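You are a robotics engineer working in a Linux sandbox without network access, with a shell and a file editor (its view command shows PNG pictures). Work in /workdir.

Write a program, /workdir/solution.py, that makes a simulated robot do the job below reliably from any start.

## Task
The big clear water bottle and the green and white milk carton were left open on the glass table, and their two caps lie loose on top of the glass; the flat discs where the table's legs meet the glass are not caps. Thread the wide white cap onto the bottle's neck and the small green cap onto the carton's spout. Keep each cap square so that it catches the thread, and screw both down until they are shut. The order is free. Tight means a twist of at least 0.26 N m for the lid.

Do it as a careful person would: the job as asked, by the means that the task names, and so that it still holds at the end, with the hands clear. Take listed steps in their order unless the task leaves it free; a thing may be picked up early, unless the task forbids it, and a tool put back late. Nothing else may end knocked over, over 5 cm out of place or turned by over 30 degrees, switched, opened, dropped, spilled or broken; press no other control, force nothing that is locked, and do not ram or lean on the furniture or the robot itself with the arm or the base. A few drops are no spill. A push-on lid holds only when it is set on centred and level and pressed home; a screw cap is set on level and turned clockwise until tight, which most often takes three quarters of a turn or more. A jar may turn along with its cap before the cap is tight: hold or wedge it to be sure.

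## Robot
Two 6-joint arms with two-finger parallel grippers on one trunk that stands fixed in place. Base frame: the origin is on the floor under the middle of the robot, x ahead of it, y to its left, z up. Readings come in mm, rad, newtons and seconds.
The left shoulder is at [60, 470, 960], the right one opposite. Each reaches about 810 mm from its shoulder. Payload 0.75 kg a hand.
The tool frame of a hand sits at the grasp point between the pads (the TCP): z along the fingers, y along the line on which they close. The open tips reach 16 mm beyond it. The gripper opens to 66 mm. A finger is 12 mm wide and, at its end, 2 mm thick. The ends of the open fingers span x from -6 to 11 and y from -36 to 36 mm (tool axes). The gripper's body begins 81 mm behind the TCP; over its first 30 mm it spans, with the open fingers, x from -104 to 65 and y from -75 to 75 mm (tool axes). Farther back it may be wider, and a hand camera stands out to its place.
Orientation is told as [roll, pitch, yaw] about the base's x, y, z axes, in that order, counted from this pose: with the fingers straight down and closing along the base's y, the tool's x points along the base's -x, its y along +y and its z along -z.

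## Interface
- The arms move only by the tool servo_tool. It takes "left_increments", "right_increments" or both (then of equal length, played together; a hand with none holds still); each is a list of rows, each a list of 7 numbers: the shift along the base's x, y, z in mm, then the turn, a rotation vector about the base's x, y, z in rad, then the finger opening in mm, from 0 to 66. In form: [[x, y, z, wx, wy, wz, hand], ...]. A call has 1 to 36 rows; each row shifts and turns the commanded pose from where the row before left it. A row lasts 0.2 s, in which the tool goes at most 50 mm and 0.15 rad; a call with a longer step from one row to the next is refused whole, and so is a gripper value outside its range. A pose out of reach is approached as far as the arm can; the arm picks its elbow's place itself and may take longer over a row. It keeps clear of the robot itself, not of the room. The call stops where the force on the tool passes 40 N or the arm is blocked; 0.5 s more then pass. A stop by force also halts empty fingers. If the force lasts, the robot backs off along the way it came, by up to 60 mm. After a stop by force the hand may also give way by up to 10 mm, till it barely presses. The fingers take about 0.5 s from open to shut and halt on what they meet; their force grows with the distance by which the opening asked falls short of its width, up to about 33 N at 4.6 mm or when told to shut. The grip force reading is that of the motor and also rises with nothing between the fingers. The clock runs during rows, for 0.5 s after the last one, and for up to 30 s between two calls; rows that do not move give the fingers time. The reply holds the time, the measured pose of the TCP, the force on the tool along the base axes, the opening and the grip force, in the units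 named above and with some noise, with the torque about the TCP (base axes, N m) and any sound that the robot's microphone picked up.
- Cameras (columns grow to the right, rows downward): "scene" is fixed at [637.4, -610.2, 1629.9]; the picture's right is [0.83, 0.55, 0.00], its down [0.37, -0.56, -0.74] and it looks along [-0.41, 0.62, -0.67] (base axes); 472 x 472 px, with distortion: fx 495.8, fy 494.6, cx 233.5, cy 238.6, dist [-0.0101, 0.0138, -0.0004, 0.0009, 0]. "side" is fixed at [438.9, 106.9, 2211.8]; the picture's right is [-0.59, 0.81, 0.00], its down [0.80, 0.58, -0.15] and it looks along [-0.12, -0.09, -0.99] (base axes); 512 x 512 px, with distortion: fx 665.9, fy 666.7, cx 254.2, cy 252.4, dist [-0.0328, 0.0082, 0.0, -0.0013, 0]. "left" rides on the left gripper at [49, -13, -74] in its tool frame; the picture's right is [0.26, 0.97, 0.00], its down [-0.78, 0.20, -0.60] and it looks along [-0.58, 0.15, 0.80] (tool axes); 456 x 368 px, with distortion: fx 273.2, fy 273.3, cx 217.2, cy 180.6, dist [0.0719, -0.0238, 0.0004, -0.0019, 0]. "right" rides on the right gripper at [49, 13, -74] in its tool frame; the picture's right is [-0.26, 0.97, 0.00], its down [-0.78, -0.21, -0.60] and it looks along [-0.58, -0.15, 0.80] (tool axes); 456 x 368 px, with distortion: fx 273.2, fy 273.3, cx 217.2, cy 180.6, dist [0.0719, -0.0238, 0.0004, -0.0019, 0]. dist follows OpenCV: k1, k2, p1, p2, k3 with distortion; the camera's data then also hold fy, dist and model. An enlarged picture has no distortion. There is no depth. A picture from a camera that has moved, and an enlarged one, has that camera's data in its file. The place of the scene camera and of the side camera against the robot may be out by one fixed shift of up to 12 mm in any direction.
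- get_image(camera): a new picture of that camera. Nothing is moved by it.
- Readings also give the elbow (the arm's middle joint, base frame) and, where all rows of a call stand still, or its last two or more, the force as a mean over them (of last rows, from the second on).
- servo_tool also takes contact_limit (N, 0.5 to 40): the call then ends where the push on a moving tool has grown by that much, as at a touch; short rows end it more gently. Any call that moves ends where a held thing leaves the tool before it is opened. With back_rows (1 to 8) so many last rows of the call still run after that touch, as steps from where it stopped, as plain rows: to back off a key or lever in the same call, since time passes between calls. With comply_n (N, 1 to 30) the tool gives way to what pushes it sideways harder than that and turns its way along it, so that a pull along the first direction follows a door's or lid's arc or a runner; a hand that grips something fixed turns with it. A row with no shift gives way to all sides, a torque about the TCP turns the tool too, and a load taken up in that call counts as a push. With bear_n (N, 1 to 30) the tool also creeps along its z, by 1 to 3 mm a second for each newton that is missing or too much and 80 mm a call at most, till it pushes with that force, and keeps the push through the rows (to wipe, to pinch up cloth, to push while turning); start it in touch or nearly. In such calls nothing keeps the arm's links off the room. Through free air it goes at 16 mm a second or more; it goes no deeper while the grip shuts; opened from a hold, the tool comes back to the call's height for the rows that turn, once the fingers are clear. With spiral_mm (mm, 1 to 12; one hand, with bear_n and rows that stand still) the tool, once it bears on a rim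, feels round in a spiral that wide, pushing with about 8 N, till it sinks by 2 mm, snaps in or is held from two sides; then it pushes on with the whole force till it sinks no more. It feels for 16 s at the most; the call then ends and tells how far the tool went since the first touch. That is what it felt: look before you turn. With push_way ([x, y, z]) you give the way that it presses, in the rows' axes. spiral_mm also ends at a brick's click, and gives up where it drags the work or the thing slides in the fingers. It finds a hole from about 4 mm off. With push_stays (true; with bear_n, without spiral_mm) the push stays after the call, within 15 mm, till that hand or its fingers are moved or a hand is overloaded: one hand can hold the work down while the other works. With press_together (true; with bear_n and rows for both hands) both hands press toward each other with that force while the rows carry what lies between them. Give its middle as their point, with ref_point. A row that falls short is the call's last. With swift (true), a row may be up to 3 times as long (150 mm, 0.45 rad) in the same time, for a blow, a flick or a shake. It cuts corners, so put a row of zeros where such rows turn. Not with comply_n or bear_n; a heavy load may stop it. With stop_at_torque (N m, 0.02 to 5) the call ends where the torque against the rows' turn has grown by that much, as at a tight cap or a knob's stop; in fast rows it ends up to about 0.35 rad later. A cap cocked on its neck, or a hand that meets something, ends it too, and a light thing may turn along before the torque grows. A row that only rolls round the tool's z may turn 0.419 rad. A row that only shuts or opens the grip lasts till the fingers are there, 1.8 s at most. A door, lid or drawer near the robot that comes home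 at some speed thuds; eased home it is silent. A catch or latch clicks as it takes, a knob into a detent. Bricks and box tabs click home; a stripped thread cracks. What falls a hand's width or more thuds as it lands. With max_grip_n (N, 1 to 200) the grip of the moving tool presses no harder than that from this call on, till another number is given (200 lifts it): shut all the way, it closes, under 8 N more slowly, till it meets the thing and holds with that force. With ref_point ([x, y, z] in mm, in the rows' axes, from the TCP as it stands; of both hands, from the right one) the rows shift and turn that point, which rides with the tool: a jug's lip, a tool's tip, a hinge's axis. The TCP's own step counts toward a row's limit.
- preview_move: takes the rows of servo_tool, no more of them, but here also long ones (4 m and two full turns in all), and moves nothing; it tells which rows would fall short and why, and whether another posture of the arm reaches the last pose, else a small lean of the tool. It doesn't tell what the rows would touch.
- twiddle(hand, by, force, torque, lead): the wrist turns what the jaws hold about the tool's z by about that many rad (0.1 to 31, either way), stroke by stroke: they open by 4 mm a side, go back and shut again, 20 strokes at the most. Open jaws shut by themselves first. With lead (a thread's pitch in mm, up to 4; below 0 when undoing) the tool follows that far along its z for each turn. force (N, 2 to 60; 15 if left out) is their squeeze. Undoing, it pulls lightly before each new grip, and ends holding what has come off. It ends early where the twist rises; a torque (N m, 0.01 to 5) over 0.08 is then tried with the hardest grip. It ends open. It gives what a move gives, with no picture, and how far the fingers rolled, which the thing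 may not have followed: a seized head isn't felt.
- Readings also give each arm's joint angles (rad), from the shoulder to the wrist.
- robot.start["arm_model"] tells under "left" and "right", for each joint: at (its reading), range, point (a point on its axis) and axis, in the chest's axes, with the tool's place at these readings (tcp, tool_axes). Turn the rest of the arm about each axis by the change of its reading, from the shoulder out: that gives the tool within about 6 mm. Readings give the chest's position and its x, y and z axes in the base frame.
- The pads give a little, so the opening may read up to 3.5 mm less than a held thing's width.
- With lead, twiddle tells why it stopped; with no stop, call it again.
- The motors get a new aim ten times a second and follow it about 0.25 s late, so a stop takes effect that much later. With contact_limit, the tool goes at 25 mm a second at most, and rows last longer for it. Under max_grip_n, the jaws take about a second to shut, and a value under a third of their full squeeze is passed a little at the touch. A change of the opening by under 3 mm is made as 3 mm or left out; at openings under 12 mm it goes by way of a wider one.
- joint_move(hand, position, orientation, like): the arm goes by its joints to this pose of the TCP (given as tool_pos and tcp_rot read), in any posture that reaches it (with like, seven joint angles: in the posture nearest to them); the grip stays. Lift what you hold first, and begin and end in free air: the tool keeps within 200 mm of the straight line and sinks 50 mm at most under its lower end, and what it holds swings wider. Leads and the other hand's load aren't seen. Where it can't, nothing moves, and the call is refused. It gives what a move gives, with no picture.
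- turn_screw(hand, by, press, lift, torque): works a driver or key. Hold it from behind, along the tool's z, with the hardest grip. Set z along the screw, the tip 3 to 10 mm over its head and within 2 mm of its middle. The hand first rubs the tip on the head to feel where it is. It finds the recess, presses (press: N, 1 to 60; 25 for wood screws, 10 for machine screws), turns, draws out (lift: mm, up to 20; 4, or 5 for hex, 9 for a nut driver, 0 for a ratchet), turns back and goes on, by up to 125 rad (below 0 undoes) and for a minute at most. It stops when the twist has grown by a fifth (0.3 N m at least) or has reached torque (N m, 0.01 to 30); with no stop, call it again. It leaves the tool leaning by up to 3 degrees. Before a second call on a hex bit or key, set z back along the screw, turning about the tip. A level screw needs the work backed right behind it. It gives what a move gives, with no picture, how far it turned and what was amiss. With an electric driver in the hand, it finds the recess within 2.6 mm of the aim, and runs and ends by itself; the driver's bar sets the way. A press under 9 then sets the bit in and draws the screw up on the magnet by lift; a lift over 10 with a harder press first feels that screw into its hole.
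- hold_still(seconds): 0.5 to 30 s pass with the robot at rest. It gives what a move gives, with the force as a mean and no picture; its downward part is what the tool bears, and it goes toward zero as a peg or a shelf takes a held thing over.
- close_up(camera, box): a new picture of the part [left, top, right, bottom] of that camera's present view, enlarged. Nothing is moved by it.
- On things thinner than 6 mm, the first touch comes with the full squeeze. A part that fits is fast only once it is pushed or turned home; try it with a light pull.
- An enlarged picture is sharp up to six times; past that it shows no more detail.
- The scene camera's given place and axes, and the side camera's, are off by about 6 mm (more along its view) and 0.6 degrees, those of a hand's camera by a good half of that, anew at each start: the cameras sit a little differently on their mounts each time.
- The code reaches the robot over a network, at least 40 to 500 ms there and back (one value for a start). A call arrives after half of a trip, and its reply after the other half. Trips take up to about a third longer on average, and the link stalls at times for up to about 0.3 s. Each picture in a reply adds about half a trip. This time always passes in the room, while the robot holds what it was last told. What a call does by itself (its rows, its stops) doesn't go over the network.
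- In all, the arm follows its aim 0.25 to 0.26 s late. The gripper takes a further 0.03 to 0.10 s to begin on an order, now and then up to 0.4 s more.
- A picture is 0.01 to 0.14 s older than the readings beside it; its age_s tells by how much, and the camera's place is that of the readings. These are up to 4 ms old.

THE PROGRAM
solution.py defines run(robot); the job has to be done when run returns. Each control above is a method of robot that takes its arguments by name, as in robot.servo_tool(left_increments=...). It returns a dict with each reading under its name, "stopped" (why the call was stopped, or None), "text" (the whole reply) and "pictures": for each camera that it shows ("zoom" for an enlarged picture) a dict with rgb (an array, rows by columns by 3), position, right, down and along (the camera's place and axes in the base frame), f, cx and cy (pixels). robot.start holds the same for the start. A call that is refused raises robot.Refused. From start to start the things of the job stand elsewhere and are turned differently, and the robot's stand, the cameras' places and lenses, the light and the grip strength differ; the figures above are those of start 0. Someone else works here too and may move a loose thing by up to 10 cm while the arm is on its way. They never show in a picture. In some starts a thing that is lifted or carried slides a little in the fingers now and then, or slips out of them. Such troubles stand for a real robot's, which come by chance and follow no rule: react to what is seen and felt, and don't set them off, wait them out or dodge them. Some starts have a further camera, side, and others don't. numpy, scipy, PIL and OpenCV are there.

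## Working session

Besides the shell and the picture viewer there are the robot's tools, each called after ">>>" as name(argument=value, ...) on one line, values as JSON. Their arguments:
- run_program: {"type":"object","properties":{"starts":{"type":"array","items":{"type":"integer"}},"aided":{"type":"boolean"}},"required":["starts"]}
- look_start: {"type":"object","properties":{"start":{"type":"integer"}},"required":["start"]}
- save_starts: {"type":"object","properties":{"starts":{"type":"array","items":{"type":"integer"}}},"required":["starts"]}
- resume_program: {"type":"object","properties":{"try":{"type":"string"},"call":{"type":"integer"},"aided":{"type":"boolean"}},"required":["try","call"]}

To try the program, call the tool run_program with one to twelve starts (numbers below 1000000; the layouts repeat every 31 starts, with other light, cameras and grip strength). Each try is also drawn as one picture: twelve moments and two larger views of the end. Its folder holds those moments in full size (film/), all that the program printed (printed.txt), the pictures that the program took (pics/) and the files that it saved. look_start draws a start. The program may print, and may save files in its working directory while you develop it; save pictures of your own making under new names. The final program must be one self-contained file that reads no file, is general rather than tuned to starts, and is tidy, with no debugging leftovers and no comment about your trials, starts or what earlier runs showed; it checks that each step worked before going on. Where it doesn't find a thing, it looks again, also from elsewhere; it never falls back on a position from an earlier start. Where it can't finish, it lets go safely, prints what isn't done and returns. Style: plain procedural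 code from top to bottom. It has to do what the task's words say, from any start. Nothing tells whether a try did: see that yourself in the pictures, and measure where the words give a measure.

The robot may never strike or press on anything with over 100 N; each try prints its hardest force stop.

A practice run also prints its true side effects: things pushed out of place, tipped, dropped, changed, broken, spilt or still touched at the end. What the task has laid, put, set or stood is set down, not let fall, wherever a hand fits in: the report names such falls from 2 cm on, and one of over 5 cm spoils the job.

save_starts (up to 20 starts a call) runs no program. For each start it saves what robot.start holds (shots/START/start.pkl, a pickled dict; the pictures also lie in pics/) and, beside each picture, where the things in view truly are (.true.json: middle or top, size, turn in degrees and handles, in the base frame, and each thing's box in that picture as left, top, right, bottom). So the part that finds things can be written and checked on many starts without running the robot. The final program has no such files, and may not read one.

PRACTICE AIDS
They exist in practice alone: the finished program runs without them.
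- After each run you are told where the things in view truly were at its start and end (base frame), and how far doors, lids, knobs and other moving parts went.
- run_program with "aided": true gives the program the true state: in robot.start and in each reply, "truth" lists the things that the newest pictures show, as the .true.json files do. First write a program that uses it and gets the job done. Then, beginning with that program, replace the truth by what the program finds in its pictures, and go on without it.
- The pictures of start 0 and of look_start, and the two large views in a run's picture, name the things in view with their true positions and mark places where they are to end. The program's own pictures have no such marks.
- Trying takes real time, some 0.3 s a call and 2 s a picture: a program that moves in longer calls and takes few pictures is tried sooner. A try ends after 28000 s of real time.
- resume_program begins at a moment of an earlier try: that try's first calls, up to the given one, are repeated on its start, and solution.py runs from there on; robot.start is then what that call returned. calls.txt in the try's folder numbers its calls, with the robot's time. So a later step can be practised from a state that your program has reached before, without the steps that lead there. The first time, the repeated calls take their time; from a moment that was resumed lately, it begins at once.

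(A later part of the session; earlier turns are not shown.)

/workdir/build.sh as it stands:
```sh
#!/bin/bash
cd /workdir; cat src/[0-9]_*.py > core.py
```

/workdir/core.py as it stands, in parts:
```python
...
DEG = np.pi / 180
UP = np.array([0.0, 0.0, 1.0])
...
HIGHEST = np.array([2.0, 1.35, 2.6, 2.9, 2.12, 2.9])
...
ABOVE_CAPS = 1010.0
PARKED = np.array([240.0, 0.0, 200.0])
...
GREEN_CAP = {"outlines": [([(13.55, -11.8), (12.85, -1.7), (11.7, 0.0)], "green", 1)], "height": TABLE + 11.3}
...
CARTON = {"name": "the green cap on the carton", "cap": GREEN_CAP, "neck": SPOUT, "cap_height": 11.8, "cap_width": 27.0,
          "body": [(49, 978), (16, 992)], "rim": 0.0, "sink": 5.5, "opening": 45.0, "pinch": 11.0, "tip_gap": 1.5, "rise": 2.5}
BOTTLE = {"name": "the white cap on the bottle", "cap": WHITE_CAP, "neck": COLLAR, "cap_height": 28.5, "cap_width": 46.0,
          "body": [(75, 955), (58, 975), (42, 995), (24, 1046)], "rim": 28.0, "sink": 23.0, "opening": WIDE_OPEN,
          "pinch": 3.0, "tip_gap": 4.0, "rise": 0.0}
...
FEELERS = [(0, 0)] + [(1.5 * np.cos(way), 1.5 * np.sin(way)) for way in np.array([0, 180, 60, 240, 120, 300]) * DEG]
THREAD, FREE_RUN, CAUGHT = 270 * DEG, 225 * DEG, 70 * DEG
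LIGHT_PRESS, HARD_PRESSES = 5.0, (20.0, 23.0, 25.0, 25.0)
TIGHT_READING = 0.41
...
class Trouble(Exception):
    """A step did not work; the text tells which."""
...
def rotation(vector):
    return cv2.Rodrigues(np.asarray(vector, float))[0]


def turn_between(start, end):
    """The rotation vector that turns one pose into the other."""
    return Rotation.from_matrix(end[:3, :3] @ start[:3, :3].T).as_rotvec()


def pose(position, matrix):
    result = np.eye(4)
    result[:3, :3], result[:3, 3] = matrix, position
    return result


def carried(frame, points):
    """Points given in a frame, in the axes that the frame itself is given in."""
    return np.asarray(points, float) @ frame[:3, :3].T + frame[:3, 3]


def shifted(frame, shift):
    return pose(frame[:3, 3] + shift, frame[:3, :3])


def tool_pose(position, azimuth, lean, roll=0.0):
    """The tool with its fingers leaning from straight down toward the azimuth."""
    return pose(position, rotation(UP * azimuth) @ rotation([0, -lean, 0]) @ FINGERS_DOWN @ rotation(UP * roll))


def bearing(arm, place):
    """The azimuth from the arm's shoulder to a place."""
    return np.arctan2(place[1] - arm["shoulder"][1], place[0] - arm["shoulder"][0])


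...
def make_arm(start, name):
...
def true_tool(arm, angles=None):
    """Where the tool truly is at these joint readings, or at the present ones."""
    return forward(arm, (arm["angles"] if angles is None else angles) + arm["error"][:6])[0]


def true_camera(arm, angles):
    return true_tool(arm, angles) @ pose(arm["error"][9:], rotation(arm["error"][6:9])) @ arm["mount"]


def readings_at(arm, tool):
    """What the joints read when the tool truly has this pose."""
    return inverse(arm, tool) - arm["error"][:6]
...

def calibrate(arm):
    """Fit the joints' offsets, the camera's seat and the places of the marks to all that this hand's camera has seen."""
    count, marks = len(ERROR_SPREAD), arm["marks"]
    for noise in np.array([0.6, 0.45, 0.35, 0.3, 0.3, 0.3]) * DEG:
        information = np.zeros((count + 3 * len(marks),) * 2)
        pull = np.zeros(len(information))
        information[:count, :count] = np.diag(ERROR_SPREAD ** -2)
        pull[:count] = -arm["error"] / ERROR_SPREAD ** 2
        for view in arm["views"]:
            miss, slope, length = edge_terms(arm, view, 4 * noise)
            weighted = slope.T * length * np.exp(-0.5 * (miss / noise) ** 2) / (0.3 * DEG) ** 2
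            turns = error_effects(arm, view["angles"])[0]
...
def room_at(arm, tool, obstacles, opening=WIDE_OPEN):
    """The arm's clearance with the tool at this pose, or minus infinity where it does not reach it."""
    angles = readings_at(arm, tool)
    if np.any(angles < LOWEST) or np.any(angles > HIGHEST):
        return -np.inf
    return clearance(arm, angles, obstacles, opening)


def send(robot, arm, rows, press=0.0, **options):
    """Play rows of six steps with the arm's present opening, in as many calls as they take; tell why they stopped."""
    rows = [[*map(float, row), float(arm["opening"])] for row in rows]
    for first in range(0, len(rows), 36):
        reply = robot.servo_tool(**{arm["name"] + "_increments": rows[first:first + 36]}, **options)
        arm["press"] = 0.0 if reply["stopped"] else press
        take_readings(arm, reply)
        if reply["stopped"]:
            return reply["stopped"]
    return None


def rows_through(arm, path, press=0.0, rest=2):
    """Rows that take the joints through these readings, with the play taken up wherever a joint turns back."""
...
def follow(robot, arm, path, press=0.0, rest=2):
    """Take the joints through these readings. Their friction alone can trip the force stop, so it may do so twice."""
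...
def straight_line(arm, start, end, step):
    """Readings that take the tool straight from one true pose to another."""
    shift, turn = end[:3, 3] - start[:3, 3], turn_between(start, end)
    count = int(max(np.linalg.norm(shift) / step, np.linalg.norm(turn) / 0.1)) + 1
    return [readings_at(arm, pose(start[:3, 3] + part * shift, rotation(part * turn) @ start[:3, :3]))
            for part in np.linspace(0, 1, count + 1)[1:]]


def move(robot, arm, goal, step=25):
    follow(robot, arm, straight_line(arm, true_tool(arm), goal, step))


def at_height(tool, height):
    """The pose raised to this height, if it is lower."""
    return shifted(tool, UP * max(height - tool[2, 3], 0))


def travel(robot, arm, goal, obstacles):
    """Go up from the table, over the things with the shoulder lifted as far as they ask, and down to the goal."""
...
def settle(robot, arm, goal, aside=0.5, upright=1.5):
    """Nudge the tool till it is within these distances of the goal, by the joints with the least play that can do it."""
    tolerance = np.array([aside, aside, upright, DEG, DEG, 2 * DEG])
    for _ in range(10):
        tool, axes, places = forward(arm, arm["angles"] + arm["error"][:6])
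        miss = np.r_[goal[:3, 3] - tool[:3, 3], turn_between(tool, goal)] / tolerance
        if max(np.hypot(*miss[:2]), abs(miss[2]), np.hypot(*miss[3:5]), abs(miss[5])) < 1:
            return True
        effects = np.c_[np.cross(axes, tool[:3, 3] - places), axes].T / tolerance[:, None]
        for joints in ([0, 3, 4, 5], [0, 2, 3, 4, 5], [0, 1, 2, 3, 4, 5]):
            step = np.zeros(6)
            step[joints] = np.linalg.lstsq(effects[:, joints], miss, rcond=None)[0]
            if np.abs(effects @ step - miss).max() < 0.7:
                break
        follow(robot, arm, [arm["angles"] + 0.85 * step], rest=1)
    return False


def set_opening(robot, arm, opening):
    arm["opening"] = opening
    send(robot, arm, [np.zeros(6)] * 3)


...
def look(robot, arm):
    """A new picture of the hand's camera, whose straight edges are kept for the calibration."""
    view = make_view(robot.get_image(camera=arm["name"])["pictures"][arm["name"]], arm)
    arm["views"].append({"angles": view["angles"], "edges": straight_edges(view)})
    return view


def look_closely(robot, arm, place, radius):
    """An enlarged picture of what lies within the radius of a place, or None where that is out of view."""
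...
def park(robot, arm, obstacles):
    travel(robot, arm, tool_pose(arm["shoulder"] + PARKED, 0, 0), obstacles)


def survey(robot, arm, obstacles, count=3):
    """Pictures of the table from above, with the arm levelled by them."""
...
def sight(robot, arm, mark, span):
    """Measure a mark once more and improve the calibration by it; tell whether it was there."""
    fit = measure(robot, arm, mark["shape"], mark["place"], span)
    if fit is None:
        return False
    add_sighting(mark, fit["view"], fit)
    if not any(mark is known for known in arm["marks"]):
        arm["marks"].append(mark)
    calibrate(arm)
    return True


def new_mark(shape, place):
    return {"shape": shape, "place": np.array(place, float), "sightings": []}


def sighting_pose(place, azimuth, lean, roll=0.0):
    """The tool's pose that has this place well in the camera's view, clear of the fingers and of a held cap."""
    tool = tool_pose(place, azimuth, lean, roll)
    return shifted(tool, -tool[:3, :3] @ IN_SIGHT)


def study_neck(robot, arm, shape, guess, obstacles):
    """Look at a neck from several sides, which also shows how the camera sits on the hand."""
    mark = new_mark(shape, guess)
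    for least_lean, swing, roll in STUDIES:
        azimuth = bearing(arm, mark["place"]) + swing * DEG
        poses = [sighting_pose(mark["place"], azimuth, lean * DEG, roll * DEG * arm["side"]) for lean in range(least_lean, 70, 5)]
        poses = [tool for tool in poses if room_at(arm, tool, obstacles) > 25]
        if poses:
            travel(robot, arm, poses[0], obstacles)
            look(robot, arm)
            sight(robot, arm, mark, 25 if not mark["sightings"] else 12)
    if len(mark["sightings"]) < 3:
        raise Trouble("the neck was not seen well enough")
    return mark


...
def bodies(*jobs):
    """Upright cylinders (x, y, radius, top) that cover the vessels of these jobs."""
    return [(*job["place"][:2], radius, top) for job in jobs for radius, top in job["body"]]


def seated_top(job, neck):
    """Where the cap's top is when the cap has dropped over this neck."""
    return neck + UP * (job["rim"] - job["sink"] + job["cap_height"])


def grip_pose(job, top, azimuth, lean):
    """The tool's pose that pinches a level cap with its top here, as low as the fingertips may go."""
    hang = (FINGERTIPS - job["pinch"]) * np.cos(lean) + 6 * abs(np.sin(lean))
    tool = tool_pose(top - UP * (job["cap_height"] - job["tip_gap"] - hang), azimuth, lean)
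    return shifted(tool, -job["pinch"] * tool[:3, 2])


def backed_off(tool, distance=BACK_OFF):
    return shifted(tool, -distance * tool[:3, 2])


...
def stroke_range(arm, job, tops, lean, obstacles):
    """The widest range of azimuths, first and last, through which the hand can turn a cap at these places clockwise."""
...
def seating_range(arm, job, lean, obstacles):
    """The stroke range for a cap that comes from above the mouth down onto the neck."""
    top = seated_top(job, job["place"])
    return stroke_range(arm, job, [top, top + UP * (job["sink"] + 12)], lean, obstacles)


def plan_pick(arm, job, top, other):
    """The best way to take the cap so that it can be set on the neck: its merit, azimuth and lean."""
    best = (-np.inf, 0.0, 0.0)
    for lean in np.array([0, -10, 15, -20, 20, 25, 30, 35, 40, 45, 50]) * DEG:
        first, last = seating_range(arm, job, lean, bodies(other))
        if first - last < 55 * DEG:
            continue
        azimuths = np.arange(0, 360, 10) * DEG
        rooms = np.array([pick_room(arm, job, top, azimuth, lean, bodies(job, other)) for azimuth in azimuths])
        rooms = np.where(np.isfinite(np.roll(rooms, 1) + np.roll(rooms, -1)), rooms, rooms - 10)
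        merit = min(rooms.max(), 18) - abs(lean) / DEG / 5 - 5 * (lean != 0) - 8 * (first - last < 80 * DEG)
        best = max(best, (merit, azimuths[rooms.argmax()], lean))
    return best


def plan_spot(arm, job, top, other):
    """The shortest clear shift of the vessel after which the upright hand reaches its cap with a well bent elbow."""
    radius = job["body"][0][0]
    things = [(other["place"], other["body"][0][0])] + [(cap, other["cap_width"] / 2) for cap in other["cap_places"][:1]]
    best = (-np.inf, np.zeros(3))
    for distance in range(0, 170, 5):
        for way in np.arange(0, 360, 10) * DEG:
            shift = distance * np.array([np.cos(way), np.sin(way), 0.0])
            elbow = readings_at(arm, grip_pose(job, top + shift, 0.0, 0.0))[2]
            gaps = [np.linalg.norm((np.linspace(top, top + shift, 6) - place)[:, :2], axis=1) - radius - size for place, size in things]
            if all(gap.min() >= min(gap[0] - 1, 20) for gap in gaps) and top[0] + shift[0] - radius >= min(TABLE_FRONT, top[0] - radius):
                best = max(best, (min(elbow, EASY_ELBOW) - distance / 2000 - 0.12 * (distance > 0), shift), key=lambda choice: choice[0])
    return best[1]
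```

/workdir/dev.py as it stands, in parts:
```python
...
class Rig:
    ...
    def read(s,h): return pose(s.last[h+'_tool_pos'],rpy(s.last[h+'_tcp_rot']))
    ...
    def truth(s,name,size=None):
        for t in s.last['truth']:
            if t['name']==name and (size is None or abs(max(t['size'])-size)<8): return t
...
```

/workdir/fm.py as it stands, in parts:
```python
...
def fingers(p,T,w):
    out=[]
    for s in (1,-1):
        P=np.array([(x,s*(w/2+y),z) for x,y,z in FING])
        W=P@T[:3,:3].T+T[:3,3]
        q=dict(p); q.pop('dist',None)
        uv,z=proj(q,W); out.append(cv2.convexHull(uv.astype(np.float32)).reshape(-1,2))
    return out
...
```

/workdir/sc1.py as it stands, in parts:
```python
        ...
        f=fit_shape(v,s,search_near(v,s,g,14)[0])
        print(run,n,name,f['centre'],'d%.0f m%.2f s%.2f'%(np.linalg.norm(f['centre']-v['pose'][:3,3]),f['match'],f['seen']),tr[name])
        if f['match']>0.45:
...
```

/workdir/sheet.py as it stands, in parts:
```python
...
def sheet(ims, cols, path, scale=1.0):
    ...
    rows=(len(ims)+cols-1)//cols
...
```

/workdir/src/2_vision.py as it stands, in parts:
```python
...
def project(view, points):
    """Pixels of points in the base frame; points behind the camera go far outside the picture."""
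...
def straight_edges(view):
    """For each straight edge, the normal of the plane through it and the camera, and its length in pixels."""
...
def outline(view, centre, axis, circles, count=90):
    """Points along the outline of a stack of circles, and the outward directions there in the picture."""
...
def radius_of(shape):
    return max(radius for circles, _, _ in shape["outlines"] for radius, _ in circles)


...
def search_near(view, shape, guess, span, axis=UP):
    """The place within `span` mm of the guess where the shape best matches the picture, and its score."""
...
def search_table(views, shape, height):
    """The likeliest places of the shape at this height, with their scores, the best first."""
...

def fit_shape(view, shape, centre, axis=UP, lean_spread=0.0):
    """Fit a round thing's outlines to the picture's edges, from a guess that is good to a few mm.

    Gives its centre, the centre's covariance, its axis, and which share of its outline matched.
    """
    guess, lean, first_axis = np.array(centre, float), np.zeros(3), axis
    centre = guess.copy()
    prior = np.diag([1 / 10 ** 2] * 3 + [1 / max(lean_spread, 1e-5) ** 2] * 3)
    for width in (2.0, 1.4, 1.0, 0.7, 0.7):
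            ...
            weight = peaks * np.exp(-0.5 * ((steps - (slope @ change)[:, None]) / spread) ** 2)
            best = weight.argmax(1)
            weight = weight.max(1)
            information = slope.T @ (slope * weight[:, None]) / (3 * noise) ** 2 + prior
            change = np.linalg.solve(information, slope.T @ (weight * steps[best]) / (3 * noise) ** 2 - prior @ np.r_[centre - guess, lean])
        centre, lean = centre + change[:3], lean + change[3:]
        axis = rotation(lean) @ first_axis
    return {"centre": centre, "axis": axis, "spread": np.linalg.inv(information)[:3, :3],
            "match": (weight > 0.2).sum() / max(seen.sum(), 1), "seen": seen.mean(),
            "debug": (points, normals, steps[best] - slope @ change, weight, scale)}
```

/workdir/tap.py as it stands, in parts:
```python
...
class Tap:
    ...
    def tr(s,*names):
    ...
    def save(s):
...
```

```bash
cd /workdir; sed -i 's/- 8 \* (first - last < 80 \* DEG)/- 8 * (first - last < CAUGHT)/' src/6_plan.py
cat > src/7_caps.py <<'E'


# ---------------------------------------------------------------- taking a cap and setting it on

def along_ray(fit, height):
    """Where the ray from the camera through a fitted centre meets this height."""
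    camera = fit["view"]["pose"][:3, 3]
    return camera + (fit["centre"] - camera) * (height - camera[2]) / (fit["centre"][2] - camera[2])


def held_top(arm):
    return carried(true_tool(arm), arm["held"]["centre"])


def cap_pose(arm, top, azimuth, lean):
    """The tool's pose that holds the cap level with its top here."""
    turn = tool_pose(top, azimuth, lean)[:3, :3]
    turn = rotation(np.cross(turn @ arm["held"]["axis"], UP)) @ turn
    return pose(top - turn @ arm["held"]["centre"], turn)


def see_held(robot, arm):
    """Check the held cap in a picture, and note where it lies in the fingers.

    The first picture is taken while the cap still stands at its known height, which gives the scale for the later ones.
    """
    held = arm["held"]
    view = look_closely(robot, arm, held_top(arm) - 5 * UP, 1.25 * radius_of(held["shape"]) + 12)
    tool = true_tool(arm, view["angles"])
    top, axis = carried(tool, held["centre"]), tool[:3, :3] @ held["axis"]
    fit = fit_shape(view, held["shape"], search_near(view, held["shape"], top, 7, axis)[0], axis, 0.04)
    if fit["match"] < 0.45 or abs(arm["width"] - 2 * radius_of(held["shape"])) > 4.5:
        raise Trouble("the cap is not in the fingers")
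    camera = view["pose"][:3, 3]
    ray, first = fit["centre"] - camera, "scale" not in held
    if first:
        held["scale"] = np.clip((top[2] - camera[2]) / ray[2], 0.98, 1.02)
    turned = not first and np.linalg.norm(np.cross(fit["axis"], axis)) > 3 * DEG
    if first or turned or np.linalg.norm(np.cross(top - camera, ray)) > 0.6 * np.linalg.norm(ray):
        held["centre"] = carried(np.linalg.inv(tool), camera + held["scale"] * ray)
    if turned:
        held["axis"] = fit["axis"] @ tool[:3, :3]


def shut_on(robot, arm, job, top):
    """Shut the fingers on the level cap whose top is here."""
    set_opening(robot, arm, 0.0)
    tool = np.linalg.inv(true_tool(arm))
    arm["held"] = {"shape": job["cap"], "centre": carried(tool, top) * [1, 0, 1], "axis": tool[:3, :3] @ UP}
    see_held(robot, arm)


def let_go(robot, arm, job):
    arm["held"] = None
    set_opening(robot, arm, job["opening"])


def hover_over_cap(robot, arm, job, other, guess):
    """Come down before a loose cap, measuring it on the way; gives its top, azimuth and lean, or None where it is no cap."""
    cap, arm["opening"] = new_mark(job["cap"], guess), job["opening"]
    merit, azimuth, lean = plan_pick(arm, job, guess, other)
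    if not np.isfinite(merit):
        return None
    travel(robot, arm, at_height(backed_off(grip_pose(job, guess, azimuth, lean)), ABOVE_CAPS), bodies(job, other))
    look(robot, arm)
    sight(robot, arm, cap, 25)
    for _ in range(3):
        expected = cap["place"]
        move(robot, arm, backed_off(grip_pose(job, expected, azimuth, lean)))
        look(robot, arm)
        fit = sight(robot, arm, cap, 10 if cap["sightings"] else 25)
        if fit is None:
            return None
        if np.linalg.norm(cap["place"] - expected) < 5:
            break
    return along_ray(fit, cap["place"][2]), azimuth, lean


def fetch_cap(robot, arm, job, other):
    """Take the cap from the table and lift it; gives the lean of the grip."""
    found = next(filter(None, (hover_over_cap(robot, arm, job, other, guess) for guess in job["cap_places"])), None)
    if found is None:
        raise Trouble("the cap was not found")
    top, azimuth, lean = found
    grip = grip_pose(job, top, azimuth, lean)
    move(robot, arm, backed_off(grip, 14), 8)
    settle(robot, arm, backed_off(grip, 10), 1.0, 3.0)
    move(robot, arm, shifted(grip, 2 * UP), 4)
    settle(robot, arm, grip, 0.6, 0.8)
    shut_on(robot, arm, job, top)
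    move(robot, arm, shifted(true_tool(arm), 15 * UP), 8)
    see_held(robot, arm)
    return lean


def seat_cap(robot, arm, job, other, lean):
    """Bring the held cap over the mouth and let it drop on, level; gives the range of azimuths for the first stroke."""
    first, last = seating_range(arm, job, lean, bodies(other))
    for _ in range(3):
        view_pose = sighting_pose(job["place"] + job["rim"] / 3 * UP, first, lean)
        if room_at(arm, view_pose, bodies(job, other), arm["width"]) < 8:
            view_pose = sighting_pose(job["place"] + job["rim"] / 3 * UP, (first + last) / 2, lean)
        travel(robot, arm, view_pose, bodies(job, other))
        see_held(robot, arm)
        fit = measure(robot, arm, job["neck"], job["place"], 10)
        if fit is None:
            raise Trouble("the neck is not where it was")
        job["place"] = along_ray(fit, job["place"][2])
        on_rim = seated_top(job, job["place"]) + job["sink"] * UP
        move(robot, arm, cap_pose(arm, on_rim + 9 * UP, first, lean), 10)
        for offset in FEELERS:
            aim = on_rim + np.r_[offset, 0.0]
            settle(robot, arm, cap_pose(arm, aim + 2.5 * UP, first, lean), 0.6, 1.2)
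            move(robot, arm, cap_pose(arm, aim - 6 * UP, first, lean), 3)
            for _ in range(3):
                if 3 < on_rim[2] - held_top(arm)[2] < job["sink"] - 2.5:
                    start, goal = true_tool(arm), cap_pose(arm, aim - job["sink"] * UP, first, lean)
                    follow(robot, arm, straight_line(arm, start, goal, 5), LIGHT_PRESS)
            if on_rim[2] - held_top(arm)[2] > job["sink"] - 2.5:
                return first, last
            move(robot, arm, cap_pose(arm, aim + 3 * UP, first, lean), 3)
        move(robot, arm, cap_pose(arm, on_rim + 12 * UP, first, lean), 5)
    raise Trouble("the cap does not drop onto the neck")
E
cat > src/8_screw.py <<'E'


# ---------------------------------------------------------------- screwing

def azimuth_of(arm, near):
    """The azimuth of the hand, by the line on which its fingers close, within half a turn of `near`."""
    closing = true_tool(arm)[:3, 1]
    return near + (np.arctan2(-closing[0], closing[1]) - near + np.pi) % (2 * np.pi) - np.pi


def wrist_torque(arm):
    """The clockwise torque that the upright hand's roll motor gives, its own friction included."""
    return -arm["moment"] @ true_tool(arm)[:3, 2]


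def turn_cap(robot, arm, job, top, start, end, lean):
    """Turn the held cap about its own axis from one azimuth to the other, pressing lightly."""
    steps = int(abs(end - start) / (45 * DEG if lean == 0 else 20 * DEG)) + 1
    for goal in np.linspace(start, end, steps + 1)[1:]:
        before, here = azimuth_of(arm, goal), np.r_[top[:2], held_top(arm)[2]]
        azimuths = np.linspace(before, goal, int(abs(goal - before) / (7 * DEG if lean == 0 else 4 * DEG)) + 2)[1:]
        follow(robot, arm, [readings_at(arm, cap_pose(arm, here, azimuth, lean)) for azimuth in azimuths], LIGHT_PRESS, 1)
        job["turned"] += before - azimuth_of(arm, goal)


def regrip(robot, arm, job, top, azimuth, lean):
    """Swing the open fingers round the cap on the neck to this azimuth and lean, centre them and shut them; gives its top."""
    start = azimuth_of(arm, bearing(arm, top))
    tool = true_tool(arm)
    start_lean = np.arctan2(tool[:2, 2] @ [np.cos(start), np.sin(start)], -tool[2, 2])
    if arm["held"]:
        follow(robot, arm, [arm["angles"]], 1.0, 1)
        let_go(robot, arm, job)
    count = int(max(abs(azimuth - start), abs(lean - start_lean)) / (6 * DEG)) + 2
    swing = np.linspace((start, start_lean), (azimuth, lean), count)
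    follow(robot, arm, [readings_at(arm, grip_pose(job, top + (job["rise"] + 3) * UP, *way)) for way in swing])
    fit = measure(robot, arm, job["cap"], top, 7)
    if fit is None:
        raise Trouble("the cap is not on the neck")
    top = (fit["centre"] + along_ray(fit, top[2])) / 2
    settle(robot, arm, grip_pose(job, top + job["rise"] * UP, azimuth, lean), 0.8, 1.0)
    shut_on(robot, arm, job, top)
    return held_top(arm)


def carry_vessel(robot, arm, job, top, goal, start, end, lean):
    """Lift the vessel by its cap just off the glass, bring the cap's top to the goal and the hand to the end azimuth, set it down."""
    lift = UP * (3 + min(np.linalg.norm(goal - top) / 10, 5))
    move(robot, arm, cap_pose(arm, top + lift, start, lean), 3)
    settle(robot, arm, cap_pose(arm, top + lift, start, lean), 3.0, 2.0)
    parts = np.linspace(0, 1, int(max(np.linalg.norm(goal - top) / 10, abs(end - start) / (5 * DEG))) + 2)[1:]
    follow(robot, arm, [readings_at(arm, cap_pose(arm, top + lift + part * (goal - top), start + part * (end - start), lean))
                        for part in parts])
    job["place"] = job["place"] + (goal - top) * [1, 1, 0]
    job["turned"] += start - end
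    settle(robot, arm, cap_pose(arm, goal + lift, end, lean), 1.5, 3.0)
    follow(robot, arm, straight_line(arm, true_tool(arm), cap_pose(arm, goal, end, lean), 2), 3.0)
    return held_top(arm)


def wring(robot, arm, job, top, press):
    """Press the vessel hard onto the glass and roll the upright hand till the cap is tight or the vessel has turned far along."""
    anchor, strongest = arm["angles"], 0.0
    for _ in range(25):
        angles = np.where([1, 0, 0, 1, 0, 0], anchor, arm["angles"])
        if held_top(arm)[2] > top[2] + 3:
            move(robot, arm, shifted(true_tool(arm), (top[2] - held_top(arm)[2]) * UP), 3)
        load = min(arm["press"] + press / 2, press)
        roll = np.clip(THREAD - job["turned"], 7 * DEG, 20 * DEG) if arm["press"] == press else 0.0
        before = arm["angles"][5]
        send(robot, arm, rows_through(arm, [angles + np.eye(6)[5] * roll * part for part in (0.5, 1)], load, 1), load)
        job["turned"] += arm["angles"][5] - before
        strongest = max(strongest, wrist_torque(arm) if roll else 0.0)
        if strongest >= TIGHT_READING or job["turned"] > THREAD + 45 * DEG or arm["angles"][5] > HIGHEST[5] - 7 * DEG:
            break
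    return strongest


def screw_down(robot, arm, job, other, first, last, lean):
    """Turn the seated cap till it is tight, and leave the vessel where and as it stood."""
    top, job["turned"] = held_top(arm), 0.0
    turn_cap(robot, arm, job, top, first, max(last, first - FREE_RUN), lean)
    while job["turned"] < CAUGHT:
        top = regrip(robot, arm, job, held_top(arm), first, lean)
        turn_cap(robot, arm, job, top, first, last, lean)
    job["cap_places"] = []
    home = top = held_top(arm)
    shift = plan_spot(arm, job, top, other)
    if shift.any():
        middle = (first + last) / 2
        top = regrip(robot, arm, job, top, middle, lean)
        top = carry_vessel(robot, arm, job, top, top + shift, middle, middle, lean)
    upright = stroke_range(arm, job, [top], 0.0, bodies(other))[0]
    if job["turned"] < FREE_RUN - 15 * DEG:
        top = regrip(robot, arm, job, top, upright, 0.0)
        turn_cap(robot, arm, job, top, upright, upright - FREE_RUN + job["turned"], 0.0)
    top = regrip(robot, arm, job, held_top(arm), bearing(arm, top) + 40 * DEG, 0.0)
    for press in HARD_PRESSES:
        strongest = wring(robot, arm, job, top, press)
        azimuth = azimuth_of(arm, bearing(arm, top))
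        if job["turned"] > THREAD + 10 * DEG:
            top = carry_vessel(robot, arm, job, top, top, azimuth, azimuth + job["turned"] - THREAD, 0.0)
        if strongest >= TIGHT_READING:
            break
    if shift.any():
        top = regrip(robot, arm, job, top, middle, lean)
        top = carry_vessel(robot, arm, job, top, np.r_[home[:2], top[2]], middle, middle, lean)
    follow(robot, arm, [arm["angles"]], 1.0, 1)
    let_go(robot, arm, job)
    move(robot, arm, backed_off(true_tool(arm)), 10)
    return strongest
E
cat > src/9_run.py <<'E'


# ---------------------------------------------------------------- the job

def find_things(robot, arm, jobs):
    """Overlook the table and note where the necks stand and where the loose caps may lie."""
    views = survey(robot, arm, bodies(*[job for job in jobs if job["place"] is not None]))
    for job in jobs:
        job["place"] = search_table(views, job["neck"], job["neck"]["height"])[0][0]
        job["cap_places"] = [place for place, _ in search_table(views, job["cap"], job["cap"]["height"])]


def close_vessel(robot, arms, job, other):
    arm = max(arms, key=lambda arm: plan_pick(arm, job, job["cap_places"][0], other)[0])
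    for idle in arms:
        if idle is not arm:
            park(robot, idle, bodies(job, other))
    if len(arm["views"]) < 3:
        survey(robot, arm, bodies(job, other))
    job["place"] = study_neck(robot, arm, job["neck"], job["place"], bodies(job, other))["place"]
    lean = fetch_cap(robot, arm, job, other)
    first, last = seat_cap(robot, arm, job, other, lean)
    return screw_down(robot, arm, job, other, first, last, lean)


def run(robot):
    arms = [make_arm(robot.start, name) for name in ("left", "right")]
    for arm in arms:
        arm["views"].append({"angles": arm["lens"]["angles"], "edges": straight_edges(arm["lens"])})
    jobs = [dict(job, place=None) for job in (CARTON, BOTTLE)]
    park(robot, arms[1], [])
    find_things(robot, arms[0], jobs)
    for job, other in (jobs, jobs[::-1]):
        print(job["name"], close_vessel(robot, arms, job, other))
    for arm in arms:
        park(robot, arm, bodies(*jobs))
E
python - <<'E'
p='/workdir/src/5_looking.py'; s=open(p).read()
s=s.replace('''    """Measure a mark once more and improve the calibration by it; tell whether it was there."""''','''    """Measure a mark once more and improve the calibration by it; gives the fit, or None where it is not there."""''')
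s=s.replace('''        return False
    add_sighting''','''        return None
    add_sighting''').replace('''    calibrate(arm)
    return True''','''    calibrate(arm)
    fit["centre"] = carried(true_camera(arm, fit["view"]["angles"]), mark["sightings"][-1][1])
    fit["view"]["pose"] = true_camera(arm, fit["view"]["angles"])
    return fit''')
s=s.replace('''    travel(robot, arm, tool_pose(arm["shoulder"] + PARKED, 0, 0), obstacles)''','''    goal = tool_pose(arm["shoulder"] + PARKED, 0, 0)
    if np.linalg.norm(goal[:3, 3] - true_tool(arm)[:3, 3]) > 40:
        travel(robot, arm, goal, obstacles)''')
open(p,'w').write(s)
E
./build.sh
cat > hooks.py <<'E'
"""Development only: prints what the steps of core do."""
import core, numpy as np, cv2, time
from core import *
def hook(R,verbose=True,shots=None):
    def wrap(name,after=None,before=None):
        f=getattr(core,name); f=getattr(f,'plain',f)
        def g(*a,**k):
            if before: before(*a,**k)
            n=R.n; t=time.process_time(); r=f(*a,**k)
            if after: after(r,R.n-n,time.process_time()-t,*a,**k)
            return r
        g.plain=f; setattr(core,name,g)
    def say(*a): print(f'[{R.n}|{R.state["time_s"]:.0f}]',*a)
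    def names(job): return ('gc','carton') if job['cap'] is GREEN_CAP else ('wc','bottle')
    zero={}
    def rel(job):
        c,v=names(job)
        if c not in R.truth or v not in R.truth: return ''
        a=R.truth[v]['yaw']-R.truth[c]['yaw']; zero.setdefault(c,a)
        return f"rel {(a-zero[c]+20)%360-20:.0f} turned {job.get('turned',0)/DEG:.0f} "+R.tr(c,v)
    def settle(r,n,t,robot,arm,goal,*a,**k):
        T=true_tool(arm)
        if verbose or not r: say('settle',r,n,T[:3,3]-goal[:3,3],turn_between(goal,T)/DEG)
    wrap('settle',settle)
    last={}
    def fit(r,n,t,view,shape,*a,**k):
        last['fit']=r
        if shots is not None:
            im=view['rgb'].copy(); im[view['free']<0.5]//=2
            for circles,_,_ in shape['outlines']:
                for p in project(view,outline(view,r['centre'],r['axis'],circles,40)[0]): cv2.circle(im,tuple((p*16).astype(int)),20,(255,0,0),-1,cv2.LINE_AA,4)
            cv2.putText(im,f"{R.n} m{r['match']:.2f} s{r['seen']:.2f}",(3,26),0,0.9,(255,255,0),2); shots.append((R.n,cv2.resize(im,None,fx=.5,fy=.5,interpolation=cv2.INTER_AREA)))
    wrap('fit_shape',fit)
    def measure(r,n,t,robot,arm,shape,guess,span,*a,**k):
        f=last.pop('fit',None)
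        say('measure',round(shape['height']),'ok' if r else 'NO',*([f['centre'].round(1),(f['centre']-guess).round(1),'m%.2f s%.2f'%(f['match'],f['seen'])] if f else []))
    wrap('measure',measure)
    def held(r,n,t,robot,arm):
        f=last.pop('fit'); h=arm['held']; say('held',h['centre'].round(1),h['axis'],'scale %.3f'%h.get('scale',0),'fit',(f['centre']-held_top(arm)).round(1),(f['axis'][:2]/DEG).round(1),'m%.2f'%f['match'],arm['width'])
    wrap('see_held',held)
    cur={}
    def send(r,n,t,robot,arm,rows,press=0,**k):
        snd=[l for l in R.last['text'].split('\n') if 'sound' in l]
        if r or snd: say('STOP' if r else '',(r or '')[:90],snd)
        if press and arm['held']: say('  press',press,held_top(arm).round(1),arm['force'],'t6 %.2f'%wrist_torque(arm),rel(cur['job']))
    wrap('send',send)
    def down(r,n,t,robot,arm,goal,step=25):
        if step==3 and arm['held']: say('  move',(held_top(arm)-seated_top(cur['job'],cur['job']['place'])).round(1),R.tr(*names(cur['job'])))
    wrap('move',down)
    wrap('study_neck',lambda r,n,t,robot,arm,*a:say('neck',r['place'],'err',(arm['error'][:9]/DEG).round(1),arm['error'][9:].round(1)))
    wrap('plan_pick',lambda r,n,t,arm,*a:say('plan',arm['name'],round(r[0],1),round(r[1]/DEG),round(r[2]/DEG)))
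    wrap('find_things',lambda r,n,t,robot,arm,jobs:say('found',[(j['place'].round(),[p[:2].round().tolist() for p in j['cap_places']]) for j in jobs],R.tr('gc','carton','wc','bottle')))
    wrap('close_vessel',None,lambda robot,arms,job,other:cur.update(job=job))
    def seated(r,n,t,robot,arm,job,*a): zero.pop(names(job)[0],None); say('SEATED',rel(job))
    wrap('seat_cap',seated)
    for nm in ('regrip','carry_vessel','wring','fetch_cap'):
        wrap(nm,lambda r,n,t,robot,arm,job,*a,nm=nm:say(nm.upper(),np.round(r,2),rel(job)))
    return say,wrap
E
cat > solution.py <<'E'
import sys; sys.path.insert(0,'/workdir')
from tap import *
import core as C
from hooks import hook
from sheet import sheet
def run(robot):
    R=Tap(robot); shots=[]; hook(R,False,shots)
    try: C.run(R)
    finally: R.save(); sheet([s[1] for s in shots],8,'fits.png')
E
cp solution.py dev_solution.py; cat sheet.py; sed -i '/"debug": (points/d; s/"seen": seen.mean(),$/"seen": seen.mean()}/' src/2_vision.py; ./build.sh; python -c "import core"
```

```text
import sys, pickle, numpy as np, cv2
def sheet(ims, cols, path, scale=1.0):
    h=max(i.shape[0] for i in ims); w=max(i.shape[1] for i in ims)
    rows=(len(ims)+cols-1)//cols
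    S=np.zeros((rows*h,cols*w,3),np.uint8)
    for k,i in enumerate(ims):
        r,c=divmod(k,cols); S[r*h:r*h+i.shape[0],c*w:c*w+i.shape[1]]=i
    if scale!=1: S=cv2.resize(S,None,fx=scale,fy=scale,interpolation=cv2.INTER_AREA if scale<1 else cv2.INTER_CUBIC)
    cv2.imwrite(path,S[...,::-1])
if __name__=='__main__':
    cam=sys.argv[1]; a,b=int(sys.argv[2]),int(sys.argv[3])
    ims=[]
    for i in range(a,b):
        s=pickle.load(open(f'shots/{i}/start.pkl','rb'))
        if cam in s['pictures']:
            im=s['pictures'][cam]['rgb'].copy()
            cv2.putText(im,str(i),(5,20),0,0.7,(255,255,0),2)
            ims.append(im)
    sheet(ims,4,f'v/{cam}_{a}.png')
```

>>> run_program(starts=[0], aided=true)

```text
start 0: the program crashed; ended at 109 s after 58 calls; force stops 0; side effects: none; picture: runs/032_start0/film.png
truly, at the start (base frame, mm): big water bottle middle [430.0, 0.0, 894.0], turned -90.0 degrees; milk carton middle [476.0, 197.0, 866.0], turned 40.0 degrees; lid middle [290.0, 100.0, 755.0], turned -90.0 degrees
truly, at the end (base frame, mm): big water bottle middle [430.0, 0.0, 894.0], turned -90.0 degrees; milk carton middle [468.0, 194.0, 866.0], turned 22.0 degrees; lid middle [468.0, 194.0, 982.0], turned 20.0 degrees; lid middle [310.0, -130.0, 764.0], turned -90.0 degrees
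-0. -1.] scale 0.980 fit [-0.5  1.6 -1.2] [-0.7 -0.3] m1.00 26.2
[40|78] measure 983 ok [468.2 188.9 983.5] [-0.2  0.   1. ] m0.89 s1.00
[48|89]   move [-1.7 -0.8  1.2] gc[475, 198, 984] y-115 t0 carton[475, 198, 867] y40 t0
[48|89] SEATED rel 0 turned 0 gc[475, 198, 984] y-115 t0 carton[475, 198, 867] y40 t0
[49|91]   press 5.0 [466.4 189.3 989.4] [-4.6  2.8  5.9] t6 0.08 rel 36 turned 0 gc[475, 198, 984] y-152 t0 carton[475, 198, 867] y39 t0
[50|93]   press 5.0 [466.4 189.  989.1] [-8.5  6.2  3. ] t6 0.14 rel 72 turned 37 gc[475, 197, 983] y170 t0 carton[475, 197, 867] y37 t0
[51|95]   press 5.0 [466.8 188.  988.6] [-0.7  1.5  9.4] t6 0.12 rel 108 turned 75 gc[475, 196, 983] y132 t0 carton[475, 195, 867] y35 t0
[52|97]   press 5.0 [465.5 188.4 988.8] [ 0.7  0.5 -5.2] t6 0.04 rel 136 turned 112 gc[473, 196, 983] y94 t1 carton[471, 195, 867] y25 t1
[53|100]   press 5.0 [465.8 186.2 988.3] [11.5 -9.4 24. ] t6 0.14 rel 171 turned 150 gc[472, 194, 982] y57 t1 carton[470, 194, 867] y23 t1
[54|102]   press 5.0 [468.7 188.4 988.2] [-4.9  3.6  1.9] t6 0.04 rel 207 turned 187 gc[475, 197, 982] y20 t2 carton[472, 196, 867] y22 t2
[55|103]   press 1.0 [469.1 188.  988.2] [-0.4  0.3  5.7] t6 0.04 rel 207 turned 225 gc[475, 196, 982] y20 t2 carton[472, 195, 867] y22 t2
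[58|109] measure 761 NO [465.3 187.8 995.1] [-3.4 -0.6  6.9] m0.33 s1.00
Traceback (most recent call last):
  File "solution.py", line 8, in run
    try: C.run(R)
         ~~~~~^^^
  File "/workdir/core.py", line 1044, in run
    print(job["name"], close_vessel(robot, arms, job, other))
                       ~~~~~~~~~~~~^^^^^^^^^^^^^^^^^^^^^^^^^
  File "/workdir/hooks.py", line 9, in g
    n=R.n; t=time.process_time(); r=f(*a,**k)
                                    ~^^^^^^^^
  File "/workdir/core.py", line 1033, in close_vessel
    return screw_down(robot, arm, job, other, first, last, lean)
  File "/workdir/core.py", line 996, in screw_down
    top = regrip(robot, arm, job, held_top(arm), bearing(arm, top) + 40 * DEG, 0.0)
  File "/workdir/hooks.py", line 9, in g
    n=R.n; t=time.process_time(); r=f(*a,**k)
                                    ~^^^^^^^^
  File "/workdir/core.py", line 938, in regrip
    raise Trouble("the cap is not on the neck")
core.Trouble: the cap is not on the neck
```

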